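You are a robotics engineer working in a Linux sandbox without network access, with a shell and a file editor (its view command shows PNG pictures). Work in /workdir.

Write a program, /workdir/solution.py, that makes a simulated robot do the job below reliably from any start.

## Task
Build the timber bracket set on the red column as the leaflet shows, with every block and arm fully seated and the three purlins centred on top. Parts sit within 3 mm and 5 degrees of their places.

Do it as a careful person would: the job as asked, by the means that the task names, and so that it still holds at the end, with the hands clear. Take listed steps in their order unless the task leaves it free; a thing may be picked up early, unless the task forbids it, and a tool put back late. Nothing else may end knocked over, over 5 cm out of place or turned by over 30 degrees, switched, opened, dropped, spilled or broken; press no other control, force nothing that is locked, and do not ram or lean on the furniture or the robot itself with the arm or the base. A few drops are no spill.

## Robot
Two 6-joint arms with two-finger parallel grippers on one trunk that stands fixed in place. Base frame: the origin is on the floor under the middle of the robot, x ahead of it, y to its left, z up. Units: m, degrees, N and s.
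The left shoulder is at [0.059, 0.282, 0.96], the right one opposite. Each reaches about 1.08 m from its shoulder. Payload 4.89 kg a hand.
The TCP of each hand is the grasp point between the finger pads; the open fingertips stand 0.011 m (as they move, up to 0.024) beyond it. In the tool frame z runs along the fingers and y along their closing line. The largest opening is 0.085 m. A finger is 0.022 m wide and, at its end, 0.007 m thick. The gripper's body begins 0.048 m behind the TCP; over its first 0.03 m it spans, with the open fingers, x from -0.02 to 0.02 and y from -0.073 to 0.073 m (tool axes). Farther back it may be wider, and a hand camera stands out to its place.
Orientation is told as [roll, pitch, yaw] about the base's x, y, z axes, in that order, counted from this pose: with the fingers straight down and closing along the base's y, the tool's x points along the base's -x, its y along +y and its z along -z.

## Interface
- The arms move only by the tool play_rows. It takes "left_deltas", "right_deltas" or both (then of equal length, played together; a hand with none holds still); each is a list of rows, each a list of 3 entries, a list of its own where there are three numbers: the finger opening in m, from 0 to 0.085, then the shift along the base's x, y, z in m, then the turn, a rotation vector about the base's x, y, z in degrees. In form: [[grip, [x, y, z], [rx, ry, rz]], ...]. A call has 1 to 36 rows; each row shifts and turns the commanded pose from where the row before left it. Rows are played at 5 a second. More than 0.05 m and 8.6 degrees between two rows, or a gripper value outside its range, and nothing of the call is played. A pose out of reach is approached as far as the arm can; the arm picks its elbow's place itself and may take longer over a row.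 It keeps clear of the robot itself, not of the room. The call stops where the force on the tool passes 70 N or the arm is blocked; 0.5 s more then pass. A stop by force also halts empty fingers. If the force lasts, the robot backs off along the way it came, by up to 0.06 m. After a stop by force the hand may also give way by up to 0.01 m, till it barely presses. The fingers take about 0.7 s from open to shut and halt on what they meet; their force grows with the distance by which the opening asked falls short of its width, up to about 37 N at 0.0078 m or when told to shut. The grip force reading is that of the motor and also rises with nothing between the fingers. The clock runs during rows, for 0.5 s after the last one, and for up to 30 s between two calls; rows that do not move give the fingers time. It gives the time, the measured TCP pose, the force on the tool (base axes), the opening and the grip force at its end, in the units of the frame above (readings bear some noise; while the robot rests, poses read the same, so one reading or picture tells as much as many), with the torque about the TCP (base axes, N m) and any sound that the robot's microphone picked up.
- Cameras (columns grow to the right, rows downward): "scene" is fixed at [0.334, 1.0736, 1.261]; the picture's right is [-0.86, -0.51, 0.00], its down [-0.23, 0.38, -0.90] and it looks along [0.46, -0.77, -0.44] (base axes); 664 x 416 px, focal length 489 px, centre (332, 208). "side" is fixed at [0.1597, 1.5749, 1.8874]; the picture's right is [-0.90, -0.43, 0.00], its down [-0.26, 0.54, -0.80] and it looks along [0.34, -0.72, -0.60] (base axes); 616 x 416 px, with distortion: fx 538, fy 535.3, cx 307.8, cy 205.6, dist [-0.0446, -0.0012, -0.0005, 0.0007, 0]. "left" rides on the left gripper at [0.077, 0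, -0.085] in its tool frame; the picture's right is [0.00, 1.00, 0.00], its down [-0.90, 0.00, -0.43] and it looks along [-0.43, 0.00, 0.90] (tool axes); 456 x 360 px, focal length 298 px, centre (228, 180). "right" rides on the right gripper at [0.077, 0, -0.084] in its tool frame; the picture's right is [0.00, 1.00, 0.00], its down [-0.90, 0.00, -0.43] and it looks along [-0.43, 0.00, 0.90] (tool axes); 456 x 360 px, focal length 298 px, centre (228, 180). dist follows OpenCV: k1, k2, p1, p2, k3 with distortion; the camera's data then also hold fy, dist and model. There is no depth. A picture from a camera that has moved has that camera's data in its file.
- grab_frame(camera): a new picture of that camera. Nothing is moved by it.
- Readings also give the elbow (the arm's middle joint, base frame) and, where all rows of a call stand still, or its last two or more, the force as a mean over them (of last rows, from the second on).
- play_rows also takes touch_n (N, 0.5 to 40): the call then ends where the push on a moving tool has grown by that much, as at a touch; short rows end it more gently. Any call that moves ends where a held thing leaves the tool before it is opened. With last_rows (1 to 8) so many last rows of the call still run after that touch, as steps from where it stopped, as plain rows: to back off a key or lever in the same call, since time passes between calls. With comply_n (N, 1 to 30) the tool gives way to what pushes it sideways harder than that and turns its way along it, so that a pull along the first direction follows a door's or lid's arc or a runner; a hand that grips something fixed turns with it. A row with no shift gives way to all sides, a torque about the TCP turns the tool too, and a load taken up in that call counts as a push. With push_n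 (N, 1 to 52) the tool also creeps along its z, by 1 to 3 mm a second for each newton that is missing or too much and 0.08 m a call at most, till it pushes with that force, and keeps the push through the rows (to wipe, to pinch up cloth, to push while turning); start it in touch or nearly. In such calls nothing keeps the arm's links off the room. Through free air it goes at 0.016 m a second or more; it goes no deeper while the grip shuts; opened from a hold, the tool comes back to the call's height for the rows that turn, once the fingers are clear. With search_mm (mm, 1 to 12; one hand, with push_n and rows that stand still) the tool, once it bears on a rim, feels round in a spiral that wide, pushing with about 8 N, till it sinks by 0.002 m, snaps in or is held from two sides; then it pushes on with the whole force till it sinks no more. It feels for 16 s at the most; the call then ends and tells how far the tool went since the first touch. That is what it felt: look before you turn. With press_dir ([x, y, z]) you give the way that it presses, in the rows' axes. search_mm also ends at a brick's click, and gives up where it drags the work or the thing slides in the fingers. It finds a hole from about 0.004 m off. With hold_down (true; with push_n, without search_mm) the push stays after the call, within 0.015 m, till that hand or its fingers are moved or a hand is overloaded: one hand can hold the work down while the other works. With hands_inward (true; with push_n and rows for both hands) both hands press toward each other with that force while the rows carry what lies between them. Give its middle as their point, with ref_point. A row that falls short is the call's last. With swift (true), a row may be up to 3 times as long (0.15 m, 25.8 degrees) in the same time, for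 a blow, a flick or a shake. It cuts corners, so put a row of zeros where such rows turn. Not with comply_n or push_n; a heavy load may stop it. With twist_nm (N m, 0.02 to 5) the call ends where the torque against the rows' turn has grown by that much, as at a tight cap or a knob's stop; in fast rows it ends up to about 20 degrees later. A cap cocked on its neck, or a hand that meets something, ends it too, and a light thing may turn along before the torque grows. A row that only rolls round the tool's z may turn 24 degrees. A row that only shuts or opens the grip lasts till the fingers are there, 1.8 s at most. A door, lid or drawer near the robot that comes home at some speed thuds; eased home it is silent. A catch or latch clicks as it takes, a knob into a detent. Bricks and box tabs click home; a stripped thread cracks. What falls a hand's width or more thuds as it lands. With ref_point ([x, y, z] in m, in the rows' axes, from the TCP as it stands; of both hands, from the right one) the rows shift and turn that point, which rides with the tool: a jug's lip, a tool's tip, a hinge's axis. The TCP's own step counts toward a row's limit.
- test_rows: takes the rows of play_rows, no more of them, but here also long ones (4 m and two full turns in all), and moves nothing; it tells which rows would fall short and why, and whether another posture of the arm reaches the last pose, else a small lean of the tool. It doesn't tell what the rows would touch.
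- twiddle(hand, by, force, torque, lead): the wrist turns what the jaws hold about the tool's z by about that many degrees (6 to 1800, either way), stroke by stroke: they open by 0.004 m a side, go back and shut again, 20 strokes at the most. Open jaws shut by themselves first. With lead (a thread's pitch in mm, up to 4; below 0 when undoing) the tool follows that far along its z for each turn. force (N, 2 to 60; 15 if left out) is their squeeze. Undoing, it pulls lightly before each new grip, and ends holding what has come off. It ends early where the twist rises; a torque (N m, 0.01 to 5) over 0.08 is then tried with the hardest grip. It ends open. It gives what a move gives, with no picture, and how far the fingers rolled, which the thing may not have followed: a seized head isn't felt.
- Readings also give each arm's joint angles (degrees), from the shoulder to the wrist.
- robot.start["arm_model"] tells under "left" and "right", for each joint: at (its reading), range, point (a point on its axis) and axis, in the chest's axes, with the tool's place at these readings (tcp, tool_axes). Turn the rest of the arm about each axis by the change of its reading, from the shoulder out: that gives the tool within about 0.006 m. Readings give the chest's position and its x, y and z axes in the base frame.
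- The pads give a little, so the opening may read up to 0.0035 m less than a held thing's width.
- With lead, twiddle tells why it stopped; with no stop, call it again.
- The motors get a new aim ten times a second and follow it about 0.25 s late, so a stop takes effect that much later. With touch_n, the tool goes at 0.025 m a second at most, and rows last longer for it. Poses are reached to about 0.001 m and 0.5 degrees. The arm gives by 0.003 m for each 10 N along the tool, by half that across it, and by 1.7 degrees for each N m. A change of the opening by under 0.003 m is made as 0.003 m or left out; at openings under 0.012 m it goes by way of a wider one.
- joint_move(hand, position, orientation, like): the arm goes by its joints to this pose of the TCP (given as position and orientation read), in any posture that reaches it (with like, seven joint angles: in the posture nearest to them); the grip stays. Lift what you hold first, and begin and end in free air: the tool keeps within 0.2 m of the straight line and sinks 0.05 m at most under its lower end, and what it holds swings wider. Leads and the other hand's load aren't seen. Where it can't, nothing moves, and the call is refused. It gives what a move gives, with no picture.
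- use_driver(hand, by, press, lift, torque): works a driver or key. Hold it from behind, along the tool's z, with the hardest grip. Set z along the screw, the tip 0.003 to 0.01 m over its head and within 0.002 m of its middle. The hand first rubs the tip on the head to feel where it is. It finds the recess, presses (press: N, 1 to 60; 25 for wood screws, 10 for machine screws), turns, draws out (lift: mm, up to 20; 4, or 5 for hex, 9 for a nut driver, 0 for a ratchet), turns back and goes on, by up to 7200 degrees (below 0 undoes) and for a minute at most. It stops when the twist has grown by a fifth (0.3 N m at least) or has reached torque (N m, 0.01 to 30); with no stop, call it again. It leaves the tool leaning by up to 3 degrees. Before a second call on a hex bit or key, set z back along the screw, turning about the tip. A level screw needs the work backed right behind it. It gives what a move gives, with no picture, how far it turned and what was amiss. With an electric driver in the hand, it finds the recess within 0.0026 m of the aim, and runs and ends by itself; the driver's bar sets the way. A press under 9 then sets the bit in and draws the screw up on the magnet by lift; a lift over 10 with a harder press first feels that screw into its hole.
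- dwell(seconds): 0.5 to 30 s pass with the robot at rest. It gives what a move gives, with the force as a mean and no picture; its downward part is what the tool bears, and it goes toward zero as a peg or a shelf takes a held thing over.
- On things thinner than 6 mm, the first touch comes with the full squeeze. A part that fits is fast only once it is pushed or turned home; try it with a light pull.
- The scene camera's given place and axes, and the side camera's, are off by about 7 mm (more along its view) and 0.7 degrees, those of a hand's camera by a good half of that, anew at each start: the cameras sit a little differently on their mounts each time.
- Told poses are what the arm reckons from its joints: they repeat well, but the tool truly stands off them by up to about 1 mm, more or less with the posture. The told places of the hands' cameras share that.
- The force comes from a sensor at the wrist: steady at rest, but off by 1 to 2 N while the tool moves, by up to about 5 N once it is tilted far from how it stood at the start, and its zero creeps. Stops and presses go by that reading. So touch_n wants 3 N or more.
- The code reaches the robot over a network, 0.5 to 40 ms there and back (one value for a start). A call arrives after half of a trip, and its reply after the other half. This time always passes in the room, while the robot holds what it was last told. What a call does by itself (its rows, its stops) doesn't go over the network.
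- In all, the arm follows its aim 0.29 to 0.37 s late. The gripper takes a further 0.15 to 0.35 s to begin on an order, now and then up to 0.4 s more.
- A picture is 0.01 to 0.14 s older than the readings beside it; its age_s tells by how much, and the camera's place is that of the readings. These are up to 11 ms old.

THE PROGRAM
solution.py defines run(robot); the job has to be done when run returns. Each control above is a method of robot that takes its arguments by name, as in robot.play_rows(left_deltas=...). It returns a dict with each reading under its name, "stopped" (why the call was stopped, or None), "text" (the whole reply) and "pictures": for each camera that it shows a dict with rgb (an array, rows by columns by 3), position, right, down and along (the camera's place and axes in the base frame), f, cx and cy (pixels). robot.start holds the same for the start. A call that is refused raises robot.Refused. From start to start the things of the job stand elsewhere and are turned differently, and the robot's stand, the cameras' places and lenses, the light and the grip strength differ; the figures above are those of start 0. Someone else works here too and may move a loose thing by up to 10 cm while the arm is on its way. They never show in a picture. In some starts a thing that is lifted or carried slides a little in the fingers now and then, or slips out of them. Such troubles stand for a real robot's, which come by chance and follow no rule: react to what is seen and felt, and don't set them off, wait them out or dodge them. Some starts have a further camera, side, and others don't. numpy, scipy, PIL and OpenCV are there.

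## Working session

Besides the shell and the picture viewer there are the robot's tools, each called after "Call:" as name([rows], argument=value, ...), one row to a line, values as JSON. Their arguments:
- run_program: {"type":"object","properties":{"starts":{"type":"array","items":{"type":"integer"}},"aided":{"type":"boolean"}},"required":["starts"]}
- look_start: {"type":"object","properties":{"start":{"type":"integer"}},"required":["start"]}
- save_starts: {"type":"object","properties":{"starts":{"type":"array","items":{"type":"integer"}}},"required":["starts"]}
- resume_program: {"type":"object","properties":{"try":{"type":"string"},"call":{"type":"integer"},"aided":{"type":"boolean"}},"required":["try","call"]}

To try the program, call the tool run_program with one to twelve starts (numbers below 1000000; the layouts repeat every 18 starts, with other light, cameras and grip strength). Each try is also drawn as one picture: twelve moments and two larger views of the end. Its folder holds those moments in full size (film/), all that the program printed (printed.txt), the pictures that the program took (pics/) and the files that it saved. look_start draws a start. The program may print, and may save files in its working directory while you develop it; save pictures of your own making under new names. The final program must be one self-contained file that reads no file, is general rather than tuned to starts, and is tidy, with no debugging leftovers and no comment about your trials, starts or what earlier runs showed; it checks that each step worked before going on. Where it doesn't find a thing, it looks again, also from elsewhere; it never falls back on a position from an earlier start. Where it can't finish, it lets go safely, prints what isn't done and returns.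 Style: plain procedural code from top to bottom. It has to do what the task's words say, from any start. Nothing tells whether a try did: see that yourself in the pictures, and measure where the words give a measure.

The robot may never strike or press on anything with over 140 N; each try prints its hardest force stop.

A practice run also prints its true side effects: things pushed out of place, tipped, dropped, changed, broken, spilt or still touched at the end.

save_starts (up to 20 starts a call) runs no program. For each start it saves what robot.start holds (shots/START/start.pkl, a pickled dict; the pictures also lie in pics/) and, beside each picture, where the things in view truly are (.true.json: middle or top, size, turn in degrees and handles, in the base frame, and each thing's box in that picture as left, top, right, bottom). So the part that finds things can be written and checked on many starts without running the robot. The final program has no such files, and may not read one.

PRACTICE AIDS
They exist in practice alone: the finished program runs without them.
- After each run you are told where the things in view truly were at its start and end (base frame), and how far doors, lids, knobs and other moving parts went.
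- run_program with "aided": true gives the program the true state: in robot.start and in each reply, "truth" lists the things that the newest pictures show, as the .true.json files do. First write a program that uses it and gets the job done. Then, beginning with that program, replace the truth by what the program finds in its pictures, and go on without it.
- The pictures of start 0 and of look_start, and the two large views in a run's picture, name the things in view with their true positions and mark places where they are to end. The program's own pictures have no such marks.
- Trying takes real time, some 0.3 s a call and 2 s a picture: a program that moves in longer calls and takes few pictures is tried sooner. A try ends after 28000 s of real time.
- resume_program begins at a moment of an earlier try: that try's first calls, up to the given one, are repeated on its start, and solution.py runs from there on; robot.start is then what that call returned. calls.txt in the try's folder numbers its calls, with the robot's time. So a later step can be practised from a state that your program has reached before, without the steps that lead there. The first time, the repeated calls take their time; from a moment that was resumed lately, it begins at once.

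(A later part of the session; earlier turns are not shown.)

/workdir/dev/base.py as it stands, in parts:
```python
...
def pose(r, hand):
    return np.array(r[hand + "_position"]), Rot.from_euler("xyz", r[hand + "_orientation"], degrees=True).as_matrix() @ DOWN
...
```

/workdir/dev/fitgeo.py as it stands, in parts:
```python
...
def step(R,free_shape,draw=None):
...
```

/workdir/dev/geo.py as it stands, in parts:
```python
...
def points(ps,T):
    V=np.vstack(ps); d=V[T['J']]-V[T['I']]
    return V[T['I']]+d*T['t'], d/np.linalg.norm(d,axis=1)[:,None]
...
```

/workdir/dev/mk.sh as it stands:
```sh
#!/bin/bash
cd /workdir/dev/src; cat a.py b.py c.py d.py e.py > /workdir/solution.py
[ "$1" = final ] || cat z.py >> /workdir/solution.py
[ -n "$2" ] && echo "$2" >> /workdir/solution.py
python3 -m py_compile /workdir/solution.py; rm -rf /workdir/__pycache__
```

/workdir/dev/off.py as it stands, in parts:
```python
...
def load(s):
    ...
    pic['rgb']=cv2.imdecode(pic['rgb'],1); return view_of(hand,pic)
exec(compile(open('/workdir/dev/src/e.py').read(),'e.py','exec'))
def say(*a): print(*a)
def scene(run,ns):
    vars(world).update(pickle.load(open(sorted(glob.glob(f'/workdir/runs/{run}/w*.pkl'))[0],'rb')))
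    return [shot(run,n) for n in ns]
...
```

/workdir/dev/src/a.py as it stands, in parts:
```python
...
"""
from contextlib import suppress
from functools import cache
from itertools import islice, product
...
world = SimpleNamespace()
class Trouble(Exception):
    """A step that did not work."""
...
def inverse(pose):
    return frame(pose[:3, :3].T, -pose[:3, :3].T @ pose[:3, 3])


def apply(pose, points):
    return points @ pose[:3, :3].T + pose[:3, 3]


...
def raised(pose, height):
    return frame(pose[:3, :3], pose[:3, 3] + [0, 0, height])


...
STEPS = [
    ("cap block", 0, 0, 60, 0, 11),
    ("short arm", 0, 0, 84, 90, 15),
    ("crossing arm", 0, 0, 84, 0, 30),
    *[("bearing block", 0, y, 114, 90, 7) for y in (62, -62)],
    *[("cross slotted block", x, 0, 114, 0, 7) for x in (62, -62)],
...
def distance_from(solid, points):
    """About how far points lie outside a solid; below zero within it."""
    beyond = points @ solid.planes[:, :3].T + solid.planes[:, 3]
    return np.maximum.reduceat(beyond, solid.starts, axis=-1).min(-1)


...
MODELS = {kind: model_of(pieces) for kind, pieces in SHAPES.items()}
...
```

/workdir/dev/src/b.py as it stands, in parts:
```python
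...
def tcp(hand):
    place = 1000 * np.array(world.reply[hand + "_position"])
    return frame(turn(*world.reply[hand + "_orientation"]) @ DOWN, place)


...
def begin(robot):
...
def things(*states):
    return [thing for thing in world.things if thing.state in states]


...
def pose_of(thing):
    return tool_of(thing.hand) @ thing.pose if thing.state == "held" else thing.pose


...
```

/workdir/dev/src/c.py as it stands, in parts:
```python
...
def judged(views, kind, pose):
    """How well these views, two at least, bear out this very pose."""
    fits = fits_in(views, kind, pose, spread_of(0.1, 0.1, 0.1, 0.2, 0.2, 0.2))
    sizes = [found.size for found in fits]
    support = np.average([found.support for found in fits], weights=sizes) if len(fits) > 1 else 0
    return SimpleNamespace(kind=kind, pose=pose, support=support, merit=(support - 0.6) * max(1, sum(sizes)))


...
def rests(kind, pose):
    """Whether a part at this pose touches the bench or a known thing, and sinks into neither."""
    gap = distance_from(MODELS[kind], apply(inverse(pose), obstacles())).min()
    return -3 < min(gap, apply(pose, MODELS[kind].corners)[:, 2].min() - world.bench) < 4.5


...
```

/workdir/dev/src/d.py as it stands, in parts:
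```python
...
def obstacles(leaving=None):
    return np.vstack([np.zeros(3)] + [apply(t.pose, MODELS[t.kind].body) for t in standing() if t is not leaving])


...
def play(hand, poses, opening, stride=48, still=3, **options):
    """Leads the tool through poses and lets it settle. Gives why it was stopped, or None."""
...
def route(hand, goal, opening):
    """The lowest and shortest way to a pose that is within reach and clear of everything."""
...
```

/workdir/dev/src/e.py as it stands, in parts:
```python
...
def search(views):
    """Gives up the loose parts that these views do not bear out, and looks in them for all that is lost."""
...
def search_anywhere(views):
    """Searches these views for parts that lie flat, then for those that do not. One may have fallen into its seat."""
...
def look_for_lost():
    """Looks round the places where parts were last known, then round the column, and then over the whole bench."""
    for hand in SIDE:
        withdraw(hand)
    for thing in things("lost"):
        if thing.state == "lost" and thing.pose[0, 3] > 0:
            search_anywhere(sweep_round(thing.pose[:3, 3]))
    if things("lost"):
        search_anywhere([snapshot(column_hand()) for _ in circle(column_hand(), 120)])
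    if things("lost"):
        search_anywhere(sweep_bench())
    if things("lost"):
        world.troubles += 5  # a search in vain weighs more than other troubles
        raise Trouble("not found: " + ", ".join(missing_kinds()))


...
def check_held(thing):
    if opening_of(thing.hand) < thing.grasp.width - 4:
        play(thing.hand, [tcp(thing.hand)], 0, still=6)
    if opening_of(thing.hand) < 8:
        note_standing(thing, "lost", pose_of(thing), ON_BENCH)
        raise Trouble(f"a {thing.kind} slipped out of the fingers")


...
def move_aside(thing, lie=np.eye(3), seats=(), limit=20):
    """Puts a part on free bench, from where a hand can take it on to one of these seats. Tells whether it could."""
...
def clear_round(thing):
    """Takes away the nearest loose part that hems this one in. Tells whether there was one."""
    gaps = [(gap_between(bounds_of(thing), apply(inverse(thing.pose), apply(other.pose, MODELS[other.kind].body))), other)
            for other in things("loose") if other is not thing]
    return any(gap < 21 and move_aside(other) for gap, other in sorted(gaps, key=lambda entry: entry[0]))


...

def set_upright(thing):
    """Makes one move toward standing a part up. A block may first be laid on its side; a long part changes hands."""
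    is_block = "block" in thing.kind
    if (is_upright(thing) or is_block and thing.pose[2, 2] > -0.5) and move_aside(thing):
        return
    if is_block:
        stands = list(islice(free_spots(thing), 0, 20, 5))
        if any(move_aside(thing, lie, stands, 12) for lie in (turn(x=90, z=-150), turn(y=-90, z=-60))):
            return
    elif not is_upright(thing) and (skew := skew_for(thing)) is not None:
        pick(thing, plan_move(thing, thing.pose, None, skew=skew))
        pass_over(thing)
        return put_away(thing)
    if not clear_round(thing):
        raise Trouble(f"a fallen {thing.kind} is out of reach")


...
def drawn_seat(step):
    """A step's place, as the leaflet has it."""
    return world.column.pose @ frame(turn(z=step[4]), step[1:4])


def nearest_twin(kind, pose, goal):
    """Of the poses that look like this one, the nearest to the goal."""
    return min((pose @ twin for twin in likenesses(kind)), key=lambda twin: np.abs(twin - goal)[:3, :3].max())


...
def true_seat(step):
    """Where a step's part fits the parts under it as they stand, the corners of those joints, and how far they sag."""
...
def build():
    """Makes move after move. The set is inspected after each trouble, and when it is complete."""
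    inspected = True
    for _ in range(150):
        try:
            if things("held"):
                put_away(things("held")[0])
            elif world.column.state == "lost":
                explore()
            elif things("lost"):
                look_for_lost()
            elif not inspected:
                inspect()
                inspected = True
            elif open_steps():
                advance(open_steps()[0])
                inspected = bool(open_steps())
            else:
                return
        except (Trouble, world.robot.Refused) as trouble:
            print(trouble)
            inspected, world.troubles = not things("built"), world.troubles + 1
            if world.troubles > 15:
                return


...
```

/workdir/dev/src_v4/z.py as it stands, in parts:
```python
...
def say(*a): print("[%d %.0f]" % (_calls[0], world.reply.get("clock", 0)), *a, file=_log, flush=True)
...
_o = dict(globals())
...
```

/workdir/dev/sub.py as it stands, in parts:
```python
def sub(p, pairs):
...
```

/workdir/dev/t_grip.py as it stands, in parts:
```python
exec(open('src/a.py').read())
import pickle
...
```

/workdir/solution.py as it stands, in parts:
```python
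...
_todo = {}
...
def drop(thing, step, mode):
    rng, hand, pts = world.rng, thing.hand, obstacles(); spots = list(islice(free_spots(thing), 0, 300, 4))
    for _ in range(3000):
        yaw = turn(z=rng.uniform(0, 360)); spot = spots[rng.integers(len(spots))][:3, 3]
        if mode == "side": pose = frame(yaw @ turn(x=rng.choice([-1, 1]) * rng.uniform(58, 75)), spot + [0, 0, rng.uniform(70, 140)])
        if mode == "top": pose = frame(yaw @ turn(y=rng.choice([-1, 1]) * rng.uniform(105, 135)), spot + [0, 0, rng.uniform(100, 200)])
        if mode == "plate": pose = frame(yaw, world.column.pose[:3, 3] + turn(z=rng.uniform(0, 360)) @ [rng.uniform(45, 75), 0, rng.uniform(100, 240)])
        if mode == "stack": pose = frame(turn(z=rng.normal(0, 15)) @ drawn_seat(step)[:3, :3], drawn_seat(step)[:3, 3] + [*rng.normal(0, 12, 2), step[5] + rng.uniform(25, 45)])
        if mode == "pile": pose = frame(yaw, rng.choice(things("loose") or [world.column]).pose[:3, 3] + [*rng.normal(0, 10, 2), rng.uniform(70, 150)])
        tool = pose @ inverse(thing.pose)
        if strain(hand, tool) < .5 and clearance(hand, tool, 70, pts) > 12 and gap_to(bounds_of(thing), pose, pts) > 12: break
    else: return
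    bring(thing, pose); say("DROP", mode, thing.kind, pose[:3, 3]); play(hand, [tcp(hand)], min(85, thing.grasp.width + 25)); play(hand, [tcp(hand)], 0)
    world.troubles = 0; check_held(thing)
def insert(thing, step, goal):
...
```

View /workdir/dev/a.png

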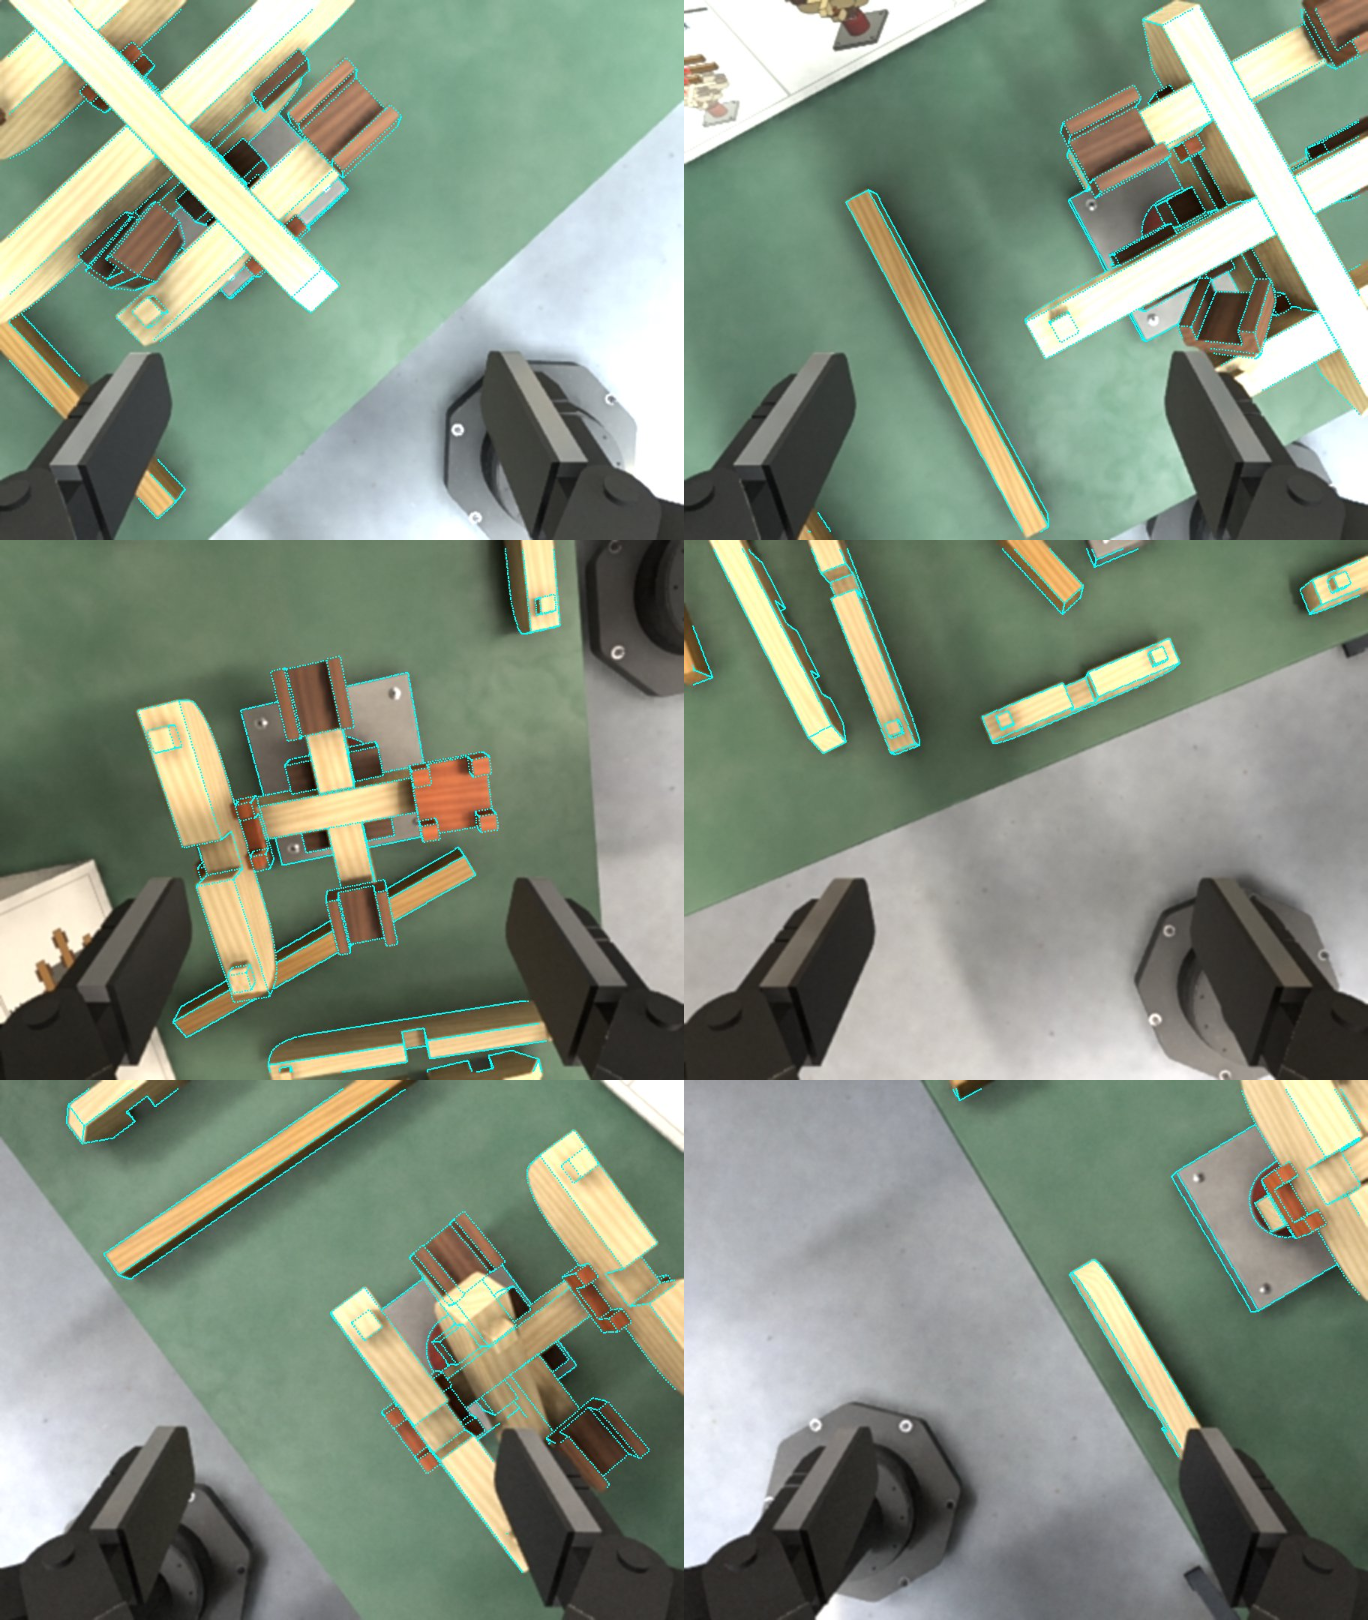

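```bash
cd /workdir/dev; cat > st2.py <<'E'
import re,sys,glob,numpy as np
for d in sorted(glob.glob('/workdir/runs/0*_start*')):
    try: L=open(d+'/dev.txt').read().split('\n')
    except: continue
    col=None; last=None
    for i,l in enumerate(L):
        if m:=re.search(r'explored \[(.*?)\]',l): col=np.array(m[1].split(),float)
        if 'PICK' in l: last=i
        if 'TROUBLE' in l and 'slipped out' in l and last and col is not None and not any('DROP' in x for x in L[last:i]):
            P=[(re.search(r'play \w+ (\w+)',x)[1],np.array(re.search(r'\d+ \[(.*?)\]',x[x.index('play'):])[1].split(),float),float(x.split()[1][:-1])) for x in L[last:i] if ' play ' in x]
            g=[p for p in P if p[0]=='grip']
            if not g: continue
            g=g[-1]; e=P[-1]; ph=[p[0] for p in P if p[2]>g[2] and p[0]!='check_held']
            print(d[14:],l[l.index('TROUBLE')+10:].replace(' slipped out of the fingers','').ljust(20),ph[-1].ljust(8),'t %2.0f'%(e[2]-g[2]),'moved %3.0f'%np.linalg.norm(e[1][:2]-g[1][:2]),'h %3.0f'%(e[1][2]-col[2]),'to column %3.0f'%np.linalg.norm(e[1][:2]-col[:2]))
E
python3 st2.py; grep -o "open [0-9]*$\|TROUBLE.*\|LIMIT.*" /tmp/fake0.txt /tmp/fake1.txt | sort | uniq -c
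```

```text
015_start1 bearing block        bring    t  4 moved  30 h 151 to column 278
015_start1 short purlin         bring    t  4 moved 220 h 207 to column 215
015_start10 bearing block        pick     t  1 moved   0 h  71 to column 409
015_start3 crossing arm         pick     t  1 moved   1 h  79 to column 124
015_start5 bearing block        bring    t 11 moved 176 h 237 to column 193
015_start5 long purlin          pick     t  1 moved   0 h  71 to column 252
015_start9 cap block            bring    t  8 moved 375 h 132 to column   3
015_start9 bearing block        bring    t  4 moved  96 h 231 to column  72
018_start12 bearing block        bring    t  6 moved 211 h 256 to column 114
018_start12 bearing block        bring    t  7 moved 395 h 291 to column  70
018_start15 short arm            pick     t  3 moved   0 h  80 to column 298
018_start17 bearing block        bring    t  5 moved  64 h  74 to column 270
018_start17 short purlin         bring    t  7 moved 227 h 184 to column 323
018_start3 cap block            pick     t  3 moved   0 h  71 to column 392
022_start2 short arm            bring    t  6 moved   5 h 190 to column 178
022_start25 cross slotted block  bring    t  9 moved 208 h 201 to column  98
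022_start25 short arm            pick     t  3 moved   0 h  80 to column 174
      8 /tmp/fake0.txt:open 0
      8 /tmp/fake1.txt:open 0
```

```bash
cd /workdir/dev; export OMP_NUM_THREADS=1 OPENBLAS_NUM_THREADS=1; cat > /tmp/e3.py <<'E'
from sub import sub
sub('src/a.py',[("from contextlib import suppress\n","from collections import Counter\nfrom contextlib import suppress\n")])
sub('src/c.py',[('''    gap = distance_from(MODELS[kind], apply(inverse(pose), obstacles())).min()
    return -3 < min(gap, apply(pose, MODELS[kind].corners)[:, 2].min() - world.bench) < 4.5
''','''    model, points = MODELS[kind], apply(inverse(pose), obstacles())
    in_mortise = (np.abs(points) < 0.42 * model.high).all(1) & ("block" in kind)
    gap = distance_from(model, points[~in_mortise]).min()
    return -3 < min(gap, apply(pose, model.corners)[:, 2].min() - world.bench) < 4.5
''')])
sub('src/e.py',[('''        world.troubles += 5  # a search in vain weighs more than other troubles
''',''),
('''def set_upright(thing):''','''def take_back(thing):
    """Takes the last part off the set, if this fallen part lies in or under the set. Tells whether it did."""
    if not things("built") or np.linalg.norm(thing.pose[:2, 3] - world.column.pose[:2, 3]) > 170:
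        return False
    last = max(things("built"), key=lambda other: STEPS.index(other.step))
    last.state = "loose"
    if move_aside(last):
        return True
    last.state = "built"
    return False


def set_upright(thing):'''),
('''    if not clear_round(thing):
        raise Trouble(f"a fallen''','''    if not clear_round(thing) and not take_back(thing):
        raise Trouble(f"a fallen'''),
('''    """Makes move after move. The set is inspected after each trouble, and when it is complete."""
    inspected = True
    for _ in range(150):''','''    """Makes move after move, till the set stands or one trouble keeps coming back.

    The set is inspected after each trouble, and when it is complete.
    """
    inspected, met = True, Counter()
    for _ in range(200):'''),
('''            if world.troubles > 15:
                return''','''            met[str(trouble), len(things("built"))] += 1
            if max(met.values()) > 4:
                return''')])
E
PYTHONPATH=. python3 /tmp/e3.py; sed -i 's/world.troubles = 0; check_held/check_held/' inject.txt; cat > x13.py <<'E'
from off import *
for run,ns in (('022_start22',range(157,161)),('022_start22',range(175,179))):
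    vs=scene(run,ns); world.misses=[]; t=things('lost')[0]; t0=time.time()
    search_anywhere(vs)
    print(run,t.kind,t.state,t.pose[:3,3],t.pose[2,:3],'%.2f'%judged(vs,t.kind,t.pose).support,'%.0fs'%(time.time()-t0),flush=True)
E
python3 x13.py; ls ../runs/022_start2/w07* ../runs/022_start25/w07*; cat x7.txt
```

```text
022_start22 cross slotted block built [758.88 110.38 854.03] [ 0.01 -0.    1.  ] 0.92 25s
022_start22 cross slotted block built [758.7  109.88 854.5 ] [-0.01 -0.01  1.  ] 0.90 26s
../runs/022_start2/w0710.pkl
../runs/022_start2/w0740.pkl
../runs/022_start2/w0759.pkl
../runs/022_start2/w0787.pkl
../runs/022_start2/w0795.pkl
../runs/022_start25/w0739.pkl
../runs/022_start25/w0771.pkl
../runs/022_start25/w0780.pkl
../runs/022_start25/w0788.pkl
def begin(robot):
    vars(world).update(pickle.load(open('/workdir/runs/018_start15/w0649.pkl','rb')))
    world.robot, world.reply = robot, robot.start
def upward_force(hand):
    a = _o["upward_force"](hand); b = world.reply[hand + "_wrist_force"][2]; out = []
    for k in range(3):
        r = world.robot.dwell(seconds=0.5); _calls[0] += 1; out.append(r.get(hand + "_mean force", r[hand + "_wrist_force"])[2])
    say("FORCE", a, b, out, sorted(k for k in r if "force" in k)); return out[0]
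def inspect(): pass
def open_steps(): return [s for s in _o["open_steps"]() if "purlin" not in s[0]]
```

```bash
cd /workdir/dev; cat > res.sh <<'E'
#!/bin/bash
# res.sh RUN CALL : dev build that resumes from a saved state
./mk.sh dev "def begin(robot):
    vars(world).update(pickle.load(open('/workdir/runs/$1/w$(printf %04d $2).pkl','rb')))
    world.robot, world.reply = robot, robot.start
$3"
E
chmod +x res.sh; ./res.sh 022_start2 787; sed -n '786,789p' ../runs/022_start2/calls.txt | cut -c1-150
```

```text
786 1513.2 s play_rows
787 1513.2 s grab_frame
788 1538.8 s play_rows
789 1538.9 s grab_frame
```

Call:
resume_program(try="runs/022_start2", call=787)

```text
start 2: the program ran to its end; ended at 2507 s after 507 calls; force stops 0; side effects: none; picture: runs/023_start2/film.png
truly, at the start (base frame, m): large cap block middle [0.969, 0.477, 0.759], turned -37.0 degrees; short bracket arm middle [0.832, 0.199, 0.758], turned -7.0 degrees; crossing bracket arm middle [0.661, -0.046, 0.758], turned -72.0 degrees; cross slotted block middle [0.99, -0.196, 0.751], turned -96.0 degrees; cross slotted block middle [0.776, -0.241, 0.751], turned 54.0 degrees; bearing block middle [0.796, -0.101, 0.751], turned 16.0 degrees; bearing block middle [0.962, -0.375, 0.751], turned -25.0 degrees; long bracket arm middle [0.776, 0.329, 0.759], turned 7.0 degrees; short bracket arm middle [0.878, -0.247, 0.758], turned 100.0 degrees; short bracket arm middle [0.936, -0.068, 0.758], turned -179.0 degrees; beaked cross beam middle [0.807, 0.386, 0.755], turned -2.0 degrees; bearing block middle [0.732, -0.15, 0.751], turned 92.0 degrees; bearing block middle [0.818, -0.178, 0.751], turned 16.0 degrees; bearing block middle [0.628, -0.342, 0.751], turned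 85.0 degrees; bearing block middle [0.906, 0.09, 0.751], turned -167.0 degrees; bearing block middle [0.936, -0.14, 0.751], turned -9.0 degrees
truly, at the end (base frame, m): large cap block middle [0.77, 0.06, 0.819], turned -90.0 degrees; short bracket arm middle [0.77, 0.059, 0.842], turned -90.0 degrees; crossing bracket arm middle [0.77, 0.06, 0.842], turned 0.0 degrees; cross slotted block middle [0.832, 0.06, 0.865], turned -89.0 degrees; cross slotted block middle [0.708, 0.059, 0.865], turned 91.0 degrees; bearing block middle [0.77, -0.003, 0.865], turned -90.0 degrees; bearing block middle [0.77, -0.061, 0.909], turned -90.0 degrees; long bracket arm middle [0.77, 0.059, 0.886], turned 90.0 degrees; short bracket arm middle [0.708, 0.059, 0.886], turned 90.0 degrees; short bracket arm middle [0.832, 0.06, 0.886], turned 90.0 degrees; beaked cross beam middle [0.77, 0.059, 0.883], turned 1.0 degrees; bearing block middle [0.832, -0.002, 0.909], turned 90.0 degrees; bearing block middle [0.708, -0.003, 0.909], turned -90.0 degrees; bearing block middle [0.769, 0.179, 0.909], turned 90.0 degrees; bearing block middle [0.77, 0.121, 0.865], turned 90.0 degrees; bearing block middle [0.831, 0.122, 0.909], turned 90.0 degrees
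built 20 pictures 179 {'line': 75, 'fail': 0, 'reloc': 2}
```

```bash
cd /workdir/dev; cat >> inject.txt <<'E'
_drop = drop
def drop(thing, step, mode):
    if mode != "route": return _drop(thing, step, mode)
    hand = thing.hand; way = route(hand, raised(true_seat(step).pose, step[5] + 33) @ world.twin @ inverse(thing.pose), 0)
    near = [k for k, p in enumerate(way) if np.linalg.norm(p[:2, 3] - world.column.pose[:2, 3]) < 135] or [len(way) - 1]
    play(hand, way[:world.rng.choice(near) + 1], 0); check_held(thing); say("DROP", mode, thing.kind, pose_of(thing)[:3, 3] - world.column.pose[:3, 3])
    play(hand, [tcp(hand)], min(85, thing.grasp.width + 7)); play(hand, [tcp(hand)], 0); check_held(thing)
def insert(thing, step, goal):
    world.twin = inverse(drawn_seat(step)) @ nearest_twin(thing.kind, drawn_seat(step), goal)
    if STEPS.index(step) in _todo: drop(thing, step, _todo.pop(STEPS.index(step)))
    return _o["insert"](thing, step, goal)
_print = print
def print(*a, **k):
    if k or not str(a[0]).startswith("Not done"): _print(*a, **k)
E
./mk.sh dev "SEED, COUNT, MODES = 0, 6, ['route']
$(cat inject.txt)"
```

```text
(no output)
```

Call:
run_program(starts=[21,24,27,29,32,35])

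```text
start 21: the program ran to its end; ended at 2542 s after 882 calls; force stops 0; side effects: none; picture: runs/024_start21/film.png
truly, at the start (base frame, m): large cap block middle [0.888, 0.532, 0.759], turned 37.0 degrees; short bracket arm middle [0.703, 0.295, 0.758], turned -147.0 degrees; crossing bracket arm middle [0.657, 0.103, 0.759], turned -80.0 degrees; cross slotted block middle [0.648, -0.179, 0.751], turned -139.0 degrees; cross slotted block middle [0.749, 0.039, 0.751], turned -152.0 degrees; bearing block middle [0.633, -0.056, 0.751], turned 60.0 degrees; bearing block middle [0.67, -0.279, 0.751], turned -31.0 degrees; long bracket arm middle [0.749, 0.415, 0.759], turned 0.0 degrees; short bracket arm middle [0.883, 0.261, 0.758], turned 122.0 degrees; short bracket arm middle [0.913, 0.072, 0.758], turned -170.0 degrees; beaked cross beam middle [0.773, 0.719, 0.755], turned 9.0 degrees; bearing block middle [0.772, -0.157, 0.751], turned -154.0 degrees; bearing block middle [0.976, -0.161, 0.751], turned -30.0 degrees; bearing block middle [0.801, -0.254, 0.751], turned 107.0 degrees; bearing block middle [0.934, -0.306, 0.751], turned 85.0 degrees; bearing block middle [0.749, -0.068, 0.751], turned 38.0 degrees
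truly, at the end (base frame, m): large cap block middle [0.771, 0.16, 0.821], turned -90.0 degrees; short bracket arm middle [0.774, 0.159, 0.845], turned -90.0 degrees; crossing bracket arm middle [0.775, 0.159, 0.847], turned 180.0 degrees; cross slotted block middle [0.719, 0.16, 0.882], turned -90.0 degrees; cross slotted block middle [0.84, 0.159, 0.857], turned -93.0 degrees; bearing block middle [0.777, 0.098, 0.867], turned 90.0 degrees; bearing block middle [0.67, -0.279, 0.751], turned -31.0 degrees; long bracket arm middle [0.749, 0.415, 0.759], turned 0.0 degrees; short bracket arm middle [0.838, 0.163, 0.879], turned 87.0 degrees; short bracket arm middle [0.913, 0.072, 0.758], turned -170.0 degrees; beaked cross beam middle [0.773, 0.719, 0.755], turned 9.0 degrees; bearing block middle [0.772, -0.157, 0.751], turned -154.0 degrees; bearing block middle [0.976, -0.161, 0.751], turned -30.0 degrees; bearing block middle [0.801, -0.254, 0.751], turned 107.0 degrees; bearing block middle [0.934, -0.306, 0.751], turned 85.0 degrees; bearing block middle [0.777, 0.221, 0.867], turned 90.0 degrees
[(5, 'route'), (6, 'route'), (7, 'route'), (9, 'route'), (12, 'route'), (14, 'route')]
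a cross slotted block slipped out of the fingers
a cross slotted block slipped out of the fingers
a short arm slipped out of the fingers
the fingers missed a short arm
not found: cross slotted block, short arm
not found: cross slotted block, short arm
not found: cross slotted block, short arm
not found: cross slotted block, short arm
not found: cross slotted block
not found: cross slotted block
not found: cross slotted block
not found: cross slotted block
not found: cross slotted block
built 6 pictures 368 {'line': 51, 'fail': 0, 'reloc': 12}

start 24: the program ran to its end; ended at 582 s after 254 calls; force stops 0; side effects: none; picture: runs/024_start24/film.png
truly, at the start (base frame, m): large cap block middle [0.89, 0.455, 0.759], turned -68.0 degrees; short bracket arm middle [0.684, 0.162, 0.758], turned 31.0 degrees; crossing bracket arm middle [0.824, -0.1, 0.758], turned 96.0 degrees; cross slotted block middle [0.648, -0.254, 0.751], turned 61.0 degrees; cross slotted block middle [0.632, -0.156, 0.751], turned 132.0 degrees; bearing block middle [0.908, -0.354, 0.751], turned -47.0 degrees; bearing block middle [0.63, -0.333, 0.751], turned -44.0 degrees; long bracket arm middle [0.743, 0.328, 0.759], turned 4.0 degrees; short bracket arm middle [0.961, -0.21, 0.758], turned -81.0 degrees; short bracket arm middle [0.742, -0.151, 0.758], turned -99.0 degrees; beaked cross beam middle [0.72, 0.391, 0.755], turned 1.0 degrees; bearing block middle [0.725, -0.299, 0.751], turned -118.0 degrees; bearing block middle [0.798, -0.413, 0.751], turned -160.0 degrees; bearing block middle [0.736, -0.03, 0.751], turned 107.0 degrees; bearing block middle [0.954, -0.091, 0.751], turned 157.0 degrees; bearing block middle [0.652, -0.078, 0.751],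 turned -16.0 degrees
truly, at the end (base frame, m): large cap block middle [0.77, 0.06, 0.82], turned 90.0 degrees; short bracket arm middle [0.77, 0.06, 0.842], turned 90.0 degrees; crossing bracket arm middle [0.77, 0.06, 0.842], turned 0.0 degrees; cross slotted block middle [0.648, -0.254, 0.751], turned 61.0 degrees; cross slotted block middle [0.632, -0.156, 0.751], turned 132.0 degrees; bearing block middle [0.908, -0.354, 0.751], turned -47.0 degrees; bearing block middle [0.63, -0.333, 0.751], turned -44.0 degrees; long bracket arm middle [0.743, 0.328, 0.759], turned 4.0 degrees; short bracket arm middle [0.961, -0.21, 0.758], turned -81.0 degrees; short bracket arm middle [0.742, -0.151, 0.759], turned -99.0 degrees; beaked cross beam middle [0.72, 0.391, 0.755], turned 1.0 degrees; bearing block middle [0.725, -0.299, 0.751], turned -118.0 degrees; bearing block middle [0.798, -0.413, 0.751], turned -160.0 degrees; bearing block middle [0.7, -0.046, 0.757], turned 41.0 degrees; bearing block middle [0.954, -0.091, 0.751], turned 157.0 degrees; bearing block middle [0.652, -0.078, 0.751], turned -16.0 degrees
[(3, 'route'), (6, 'route'), (7, 'route'), (10, 'route'), (14, 'route'), (19, 'route')]
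a bearing block slipped out of the fingers
a bearing block is not where it was
a bearing block is not where it was
a bearing block is not where it was
a bearing block is not where it was
a bearing block is not where it was
built 3 pictures 101 {'line': 16, 'fail': 0, 'reloc': 0}

start 27: the program ran to its end; ended at 2144 s after 1054 calls; force stops 0; side effects: none; picture: runs/024_start27/film.png
truly, at the start (base frame, m): large cap block middle [0.904, 0.415, 0.759], turned 85.0 degrees; short bracket arm middle [0.719, 0.183, 0.758], turned -179.0 degrees; crossing bracket arm middle [0.664, -0.007, 0.758], turned -74.0 degrees; cross slotted block middle [0.672, -0.351, 0.751], turned 157.0 degrees; cross slotted block middle [0.801, -0.188, 0.751], turned -31.0 degrees; bearing block middle [1.004, -0.159, 0.751], turned 21.0 degrees; bearing block middle [0.874, -0.344, 0.751], turned 135.0 degrees; long bracket arm middle [0.82, 0.328, 0.759], turned 5.0 degrees; short bracket arm middle [0.67, -0.228, 0.758], turned -95.0 degrees; short bracket arm middle [0.898, 0.127, 0.758], turned -52.0 degrees; beaked cross beam middle [0.74, 0.41, 0.755], turned -12.0 degrees; bearing block middle [0.781, -0.306, 0.751], turned 152.0 degrees; bearing block middle [0.608, -0.146, 0.751], turned 104.0 degrees; bearing block middle [0.859, -0.064, 0.751], turned -82.0 degrees; bearing block middle [0.595, -0.083, 0.751], turned -18.0 degrees; bearing block middle [0.756, -0.059, 0.751], turned 155.0 degrees
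truly, at the end (base frame, m): large cap block middle [0.77, 0.059, 0.819], turned -90.0 degrees; short bracket arm middle [0.77, 0.059, 0.842], turned -90.0 degrees; crossing bracket arm middle [0.77, 0.06, 0.842], turned 0.0 degrees; cross slotted block middle [0.708, 0.06, 0.865], turned 90.0 degrees; cross slotted block middle [0.832, 0.06, 0.865], turned -90.0 degrees; bearing block middle [0.832, -0.002, 0.909], turned 90.0 degrees; bearing block middle [0.769, 0.18, 0.909], turned -90.0 degrees; long bracket arm middle [0.77, 0.06, 0.886], turned 90.0 degrees; short bracket arm middle [0.708, 0.06, 0.886], turned -90.0 degrees; short bracket arm middle [0.832, 0.06, 0.886], turned -90.0 degrees; beaked cross beam middle [0.77, 0.06, 0.883], turned 180.0 degrees; bearing block middle [0.708, 0.122, 0.909], turned -90.0 degrees; bearing block middle [0.708, -0.001, 0.909], turned 90.0 degrees; bearing block middle [0.77, -0.003, 0.865], turned -90.0 degrees; bearing block middle [0.832, 0.122, 0.909], turned 90.0 degrees; bearing block middle [0.77, 0.122, 0.865], turned -90.0 degrees
[(2, 'route'), (3, 'route'), (9, 'route'), (10, 'route'), (11, 'route'), (16, 'route')]
a cap block slipped out of the fingers
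a crossing arm slipped out of the fingers
a bearing block slipped out of the fingers
a long arm slipped out of the fingers
a beam slipped out of the fingers
not found: beam
not found: beam
a bearing block slipped out of the fingers
a bearing block slipped out of the fingers
built 20 pictures 387 {'line': 124, 'fail': 0, 'reloc': 7}

start 29: the program ran to its end; ended at 1629 s after 865 calls; force stops 0; side effects: none; picture: runs/024_start29/film.png
truly, at the start (base frame, m): large cap block middle [0.936, 0.481, 0.759], turned -118.0 degrees; short bracket arm middle [0.709, 0.139, 0.758], turned -180.0 degrees; crossing bracket arm middle [0.652, -0.013, 0.758], turned -106.0 degrees; cross slotted block middle [0.702, -0.295, 0.751], turned 94.0 degrees; cross slotted block middle [0.92, -0.038, 0.751], turned 152.0 degrees; bearing block middle [0.648, -0.159, 0.751], turned 75.0 degrees; bearing block middle [0.742, -0.478, 0.751], turned -94.0 degrees; long bracket arm middle [0.77, 0.275, 0.759], turned 3.0 degrees; short bracket arm middle [1.041, -0.276, 0.758], turned -27.0 degrees; short bracket arm middle [0.857, -0.261, 0.758], turned -81.0 degrees; beaked cross beam middle [0.751, 0.344, 0.755], turned -1.0 degrees; bearing block middle [0.619, -0.282, 0.751], turned -140.0 degrees; bearing block middle [0.795, -0.191, 0.751], turned 6.0 degrees; bearing block middle [0.712, -0.408, 0.751], turned -108.0 degrees; bearing block middle [0.824, -0.127, 0.751], turned -150.0 degrees; bearing block middle [0.761, -0.099, 0.751], turned 64.0 degrees
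truly, at the end (base frame, m): large cap block middle [0.77, 0.01, 0.819], turned -180.0 degrees; short bracket arm middle [0.77, 0.01, 0.842], turned -89.0 degrees; crossing bracket arm middle [0.77, 0.01, 0.842], turned 0.0 degrees; cross slotted block middle [0.708, 0.009, 0.865], turned -180.0 degrees; cross slotted block middle [0.832, 0.01, 0.865], turned 90.0 degrees; bearing block middle [0.708, -0.053, 0.909], turned 90.0 degrees; bearing block middle [0.77, -0.11, 0.909], turned 90.0 degrees; long bracket arm middle [0.77, 0.009, 0.886], turned 90.0 degrees; short bracket arm middle [0.708, 0.009, 0.886], turned -90.0 degrees; short bracket arm middle [0.831, 0.009, 0.886], turned 90.0 degrees; beaked cross beam middle [0.769, 0.009, 0.883], turned -180.0 degrees; bearing block middle [0.708, 0.071, 0.909], turned 90.0 degrees; bearing block middle [0.832, 0.072, 0.909], turned -90.0 degrees; bearing block middle [0.769, 0.129, 0.909], turned 90.0 degrees; bearing block middle [0.77, -0.052, 0.865], turned -89.0 degrees; bearing block middle [0.769, 0.071, 0.865], turned 91.0 degrees
[(0, 'route'), (4, 'route'), (8, 'route'), (11, 'route'), (14, 'route'), (16, 'route')]
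a cap block is not where it was
a cap block slipped out of the fingers
a bearing block slipped out of the fingers
a short arm slipped out of the fingers
a bearing block slipped out of the fingers
a bearing block slipped out of the fingers
a bearing block slipped out of the fingers
built 20 pictures 318 {'line': 117, 'fail': 0, 'reloc': 0}

start 32: the program ran to its end; ended at 2572 s after 1160 calls; force stops 0; side effects: none; picture: runs/024_start32/film.png
truly, at the start (base frame, m): large cap block middle [0.696, 0.501, 0.759], turned 96.0 degrees; short bracket arm middle [0.7, 0.082, 0.758], turned 101.0 degrees; crossing bracket arm middle [0.876, 0.177, 0.758], turned -4.0 degrees; cross slotted block middle [0.737, -0.117, 0.751], turned -141.0 degrees; cross slotted block middle [0.803, -0.376, 0.751], turned 129.0 degrees; bearing block middle [0.714, -0.035, 0.751], turned 86.0 degrees; bearing block middle [0.803, -0.136, 0.751], turned 79.0 degrees; long bracket arm middle [0.79, 0.277, 0.759], turned -2.0 degrees; short bracket arm middle [1.021, -0.28, 0.758], turned 80.0 degrees; short bracket arm middle [0.859, -0.144, 0.758], turned -92.0 degrees; beaked cross beam middle [0.805, 0.32, 0.755], turned -1.0 degrees; bearing block middle [0.69, -0.303, 0.751], turned -85.0 degrees; bearing block middle [0.779, -0.452, 0.751], turned -155.0 degrees; bearing block middle [0.961, -0.078, 0.751], turned -129.0 degrees; bearing block middle [0.91, -0.173, 0.751], turned 18.0 degrees; bearing block middle [0.771, -0.277, 0.751], turned 127.0 degrees
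truly, at the end (base frame, m): large cap block middle [0.82, 0.01, 0.819], turned -90.0 degrees; short bracket arm middle [0.882, 0.01, 0.886], turned -91.0 degrees; crossing bracket arm middle [0.82, 0.01, 0.842], turned -180.0 degrees; cross slotted block middle [0.882, 0.009, 0.865], turned 0.0 degrees; cross slotted block middle [0.758, 0.01, 0.865], turned 0.0 degrees; bearing block middle [0.819, 0.071, 0.865], turned -89.0 degrees; bearing block middle [0.82, -0.053, 0.865], turned 90.0 degrees; long bracket arm middle [0.819, 0.01, 0.886], turned 90.0 degrees; short bracket arm middle [0.758, 0.01, 0.886], turned 90.0 degrees; short bracket arm middle [0.82, 0.009, 0.842], turned -90.0 degrees; beaked cross beam middle [0.82, 0.01, 0.883], turned 180.0 degrees; bearing block middle [0.819, 0.13, 0.909], turned 87.0 degrees; bearing block middle [0.82, -0.11, 0.909], turned 90.0 degrees; bearing block middle [0.882, 0.072, 0.909], turned 88.0 degrees; bearing block middle [0.757, -0.052, 0.909], turned -90.0 degrees; bearing block middle [0.759, 0.072, 0.909], turned -90.0 degrees
[(1, 'route'), (3, 'route'), (8, 'route'), (15, 'route'), (17, 'route'), (19, 'route')]
a short arm slipped out of the fingers
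a bearing block slipped out of the fingers
a cross slotted block is not where it was
a short arm slipped out of the fingers
a bearing block slipped out of the fingers
a short purlin slipped out of the fingers
not found: short purlin
not found: short purlin
not found: short purlin
not found: short purlin
not found: short purlin
built 17 pictures 430 {'line': 109, 'fail': 0, 'reloc': 1}

start 35: the program ran to its end; ended at 2256 s after 949 calls; force stops 0; side effects: bracket block on the floor; picture: runs/024_start35/film.png
truly, at the start (base frame, m): large cap block middle [0.948, 0.486, 0.759], turned -177.0 degrees; short bracket arm middle [0.978, 0.017, 0.758], turned 95.0 degrees; crossing bracket arm middle [0.751, 0.16, 0.758], turned -5.0 degrees; cross slotted block middle [0.957, -0.275, 0.751], turned 103.0 degrees; cross slotted block middle [0.839, -0.362, 0.751], turned 120.0 degrees; bearing block middle [0.74, -0.157, 0.751], turned 169.0 degrees; bearing block middle [0.713, -0.428, 0.751], turned 0.0 degrees; long bracket arm middle [0.809, 0.321, 0.759], turned 3.0 degrees; short bracket arm middle [0.734, -0.061, 0.759], turned -38.0 degrees; short bracket arm middle [0.972, -0.163, 0.758], turned 52.0 degrees; beaked cross beam middle [0.815, 0.366, 0.755], turned 0.0 degrees; bearing block middle [0.941, -0.429, 0.751], turned 138.0 degrees; bearing block middle [0.958, -0.362, 0.751], turned 146.0 degrees; bearing block middle [0.879, -0.076, 0.751], turned -9.0 degrees; bearing block middle [0.82, -0.254, 0.751], turned 54.0 degrees; bearing block middle [0.688, -0.232, 0.751], turned 24.0 degrees
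truly, at the end (base frame, m): large cap block middle [0.82, 0.06, 0.819], turned 0.0 degrees; short bracket arm middle [0.882, 0.059, 0.886], turned 89.0 degrees; crossing bracket arm middle [0.819, 0.06, 0.842], turned -1.0 degrees; cross slotted block middle [0.882, 0.059, 0.865], turned 89.0 degrees; cross slotted block middle [0.758, 0.061, 0.865], turned 89.0 degrees; bearing block middle [0.82, -0.002, 0.865], turned 90.0 degrees; bearing block middle [0.677, -0.968, 0.011], turned -58.0 degrees; long bracket arm middle [0.82, 0.06, 0.886], turned 90.0 degrees; short bracket arm middle [0.82, 0.06, 0.842], turned 90.0 degrees; short bracket arm middle [0.758, 0.061, 0.886], turned 90.0 degrees; beaked cross beam middle [0.82, 0.06, 0.883], turned 179.0 degrees; bearing block middle [0.941, -0.429, 0.751], turned 138.0 degrees; bearing block middle [0.758, 0.123, 0.909], turned -90.0 degrees; bearing block middle [0.82, 0.121, 0.865], turned -90.0 degrees; bearing block middle [0.883, 0.121, 0.909], turned -91.0 degrees; bearing block middle [0.758, -0.001, 0.909], turned -90.0 degrees
[(0, 'route'), (1, 'route'), (4, 'route'), (15, 'route'), (16, 'route'), (18, 'route')]
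a short arm is not where it was
a cap block slipped out of the fingers
a short arm slipped out of the fingers
a bearing block slipped out of the fingers
a bearing block slipped out of the fingers
not found: bearing block
not found: bearing block
not found: bearing block
not found: bearing block
not found: bearing block
built 15 pictures 349 {'line': 66, 'fail': 0, 'reloc': 0}
```

```bash
cd /workdir/dev; for r in 024_start21 024_start24 024_start32; do echo == $r; awk '/DROP/{buf=""} {buf=buf"\n"$0} END{print buf}' ../runs/$r/dev.txt | grep -E "DROP|SEARCH|STRAY|TROUBLE|PICK|INSPECT|RELOC" | cut -c1-170 | head -16; done; grep -B4 -m2 "is not where" ../runs/024_start24/dev.txt | cut -c1-150
```

```text
== 024_start21
[399 758] DROP route short arm [ 62.92  -0.16 169.47]
[402 764] TROUBLE a short arm slipped out of the fingers
[411 776] RELOCATE cross slotted block built sup 0.67 [ 2.03  1.14  2.29  2.35  3.43 -0.36]
[411 776] STRAY short arm True 20s
[411 776] SEARCH 146 short arm loose [832.07 161.52 903.45] [-0.   -0.2  -0.98] was [832.71 159.4  908.96]
[411 776] SEARCH 146 cross slotted block built [709.64 159.4  858.32] [-0.06  0.01  1.  ] was [707.68 159.73 853.55]
[419 813] INSPECT [('cross slotted block', 'loose', array([ 2.71, -0.47,  3.14,  0.05,  0.39,  0.1 ]))]
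[419 813] PICK set_upright short arm [832.69 161.44 904.38] left t162 o0 h14 c2.5 open 36
[426 832] TROUBLE the fingers missed a short arm
[435 844] RELOCATE crossing arm built sup 0.56 [ 0.92  1.55 -0.19  0.21  7.78 -1.11]
[435 844] RELOCATE bearing block built sup 0.57 [ 8.49  0.42 -0.35  0.26 -0.01 -0.21]
[435 844] RELOCATE crossing arm built sup 0.65 [ 4.57 -2.3  -0.53 -0.32  4.62  0.81]
[435 844] RELOCATE short arm built sup 0.46 [ 3.98  0.2  -2.87  2.44  2.98  0.3 ]
[435 844] RELOCATE bearing block built sup 0.66 [ 9.01 -0.45  1.75 -0.24 -2.8   0.1 ]
[435 844] RELOCATE short arm built sup 0.65 [-3.79  2.85  2.3   4.23  4.83 -2.29]
[435 844] STRAY cross slotted block False 78s
== 024_start24
[145 269] DROP route bearing block [-34.07 -90.89 151.4 ]
[148 275] TROUBLE a bearing block slipped out of the fingers
[157 288] SEARCH 57 bearing block loose [707.91 -55.33 756.53] [0. 1. 0.] was [736.01 -31.53 890.92]
[166 310] INSPECT []
[166 310] PICK move_aside bearing block [707.32 -55.67 756.29] left t90 o-4 h11 c1.6 open 39
[168 329] TROUBLE a bearing block is not where it was
[178 349] SEARCH 66 bearing block loose [707.95 -55.12 756.32] [0. 1. 0.] was [707.65 -55.41 756.31]
[187 371] INSPECT []
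[187 371] PICK move_aside bearing block [706.85 -56.01 756.18] left t90 o-4 h11 c1.6 open 39
[189 390] TROUBLE a bearing block is not where it was
[199 410] SEARCH 75 bearing block loose [707.67 -54.95 756.21] [0. 1. 0.] was [707.61 -55.43 756.21]
[208 432] INSPECT []
[208 432] PICK move_aside bearing block [707.1  -55.75 756.16] left t90 o-4 h11 c1.6 open 39
[210 451] TROUBLE a bearing block is not where it was
[220 472] SEARCH 84 bearing block loose [708.02 -54.99 756.18] [0. 1. 0.] was [707.58 -55.41 756.18]
[229 494] INSPECT []
== 024_start32
[920 1786] DROP route short purlin [ 35.05  36.   302.55]
[923 1792] TROUBLE a short purlin slipped out of the fingers
[932 1809] RELOCATE bearing block built sup 0.54 [-1.67 -0.28  0.27  0.77 -1.54 -2.27]
[932 1809] STRAY short purlin False 20s
[932 1809] SEARCH 321 short purlin lost [ 854.65   45.61 1042.53] [ 0.01 -0.    1.  ] was [ 854.65   45.61 1042.54]
[941 1851] STRAY short purlin False 21s
[941 1851] SEARCH 325 short purlin lost [ 854.65   45.61 1042.55] [ 0.01 -0.    1.  ] was [ 854.65   45.61 1042.53]
[971 1924] STRAY short purlin False 32s
[971 1924] SEARCH 329 short purlin lost [ 854.65   45.61 1042.56] [ 0.01 -0.    1.  ] was [ 854.65   45.61 1042.55]
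[971 1924] TROUBLE not found: short purlin
[979 1963] STRAY short purlin False 19s
[979 1963] SEARCH 343 short purlin lost [ 854.65   45.61 1042.56] [ 0.01 -0.    1.  ] was [ 854.65   45.61 1042.56]
[988 2004] STRAY short purlin False 21s
[988 2004] SEARCH 347 short purlin lost [ 854.65   45.61 1042.58] [ 0.01 -0.    1.  ] was [ 854.65   45.61 1042.56]
[1018 2078] STRAY short purlin False 32s
[1018 2078] SEARCH 351 short purlin lost [ 854.65   45.61 1042.6 ] [ 0.01 -0.    1.  ] was [ 854.65   45.61 1042.58]
[166 310] PICK move_aside bearing block [707.32 -55.67 756.29] left t90 o-4 h11 c1.6 open 39
[167 329] play left pick 7 [697.3 -49.1 814.2] err 0.4 F [ 0.1  -1.26 -0.18] w 38.8 
[168 329] look 65 pick sway [ 0.35 -0.73 -0.62 -0.18  0.09  0.06]
[168 329]      bearing b loose sup 0.66 size 151 surp   3.1 [ 0.13  0.92 -0.06 -0.   -0.    0.17]
[168 329] TROUBLE a bearing block is not where it was
--
[187 371] PICK move_aside bearing block [706.85 -56.01 756.18] left t90 o-4 h11 c1.6 open 39
[188 390] play left pick 7 [697.3 -49.6 814.4] err 0.3 F [-0.05 -0.89  0.31] w 38.8 
[189 390] look 74 pick sway [ 0.19 -0.74 -0.54 -0.14  0.12  0.06]
[189 390]      bearing b loose sup 0.69 size 151 surp   6.1 [ 0.92  1.14 -0.15  0.   -0.    0.36]
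[189 390] TROUBLE a bearing block is not where it was
```

```bash
cd /workdir/dev; export OMP_NUM_THREADS=1; python3 - <<'E'
import cv2,numpy as np
fs=['024_start21/ov/146.jpg','024_start21/ov/148.jpg','024_start21/ov/154.jpg','024_start24/ov/065.jpg','024_start32/ov/321.jpg','024_start32/ov/326.jpg']
ims=[cv2.resize(cv2.imread('../runs/'+f),(684,540)) for f in fs]
cv2.imwrite('a.png',np.vstack([np.hstack(ims[k:k+2]) for k in (0,2,4)]))
E
```

```text
(no output)
```

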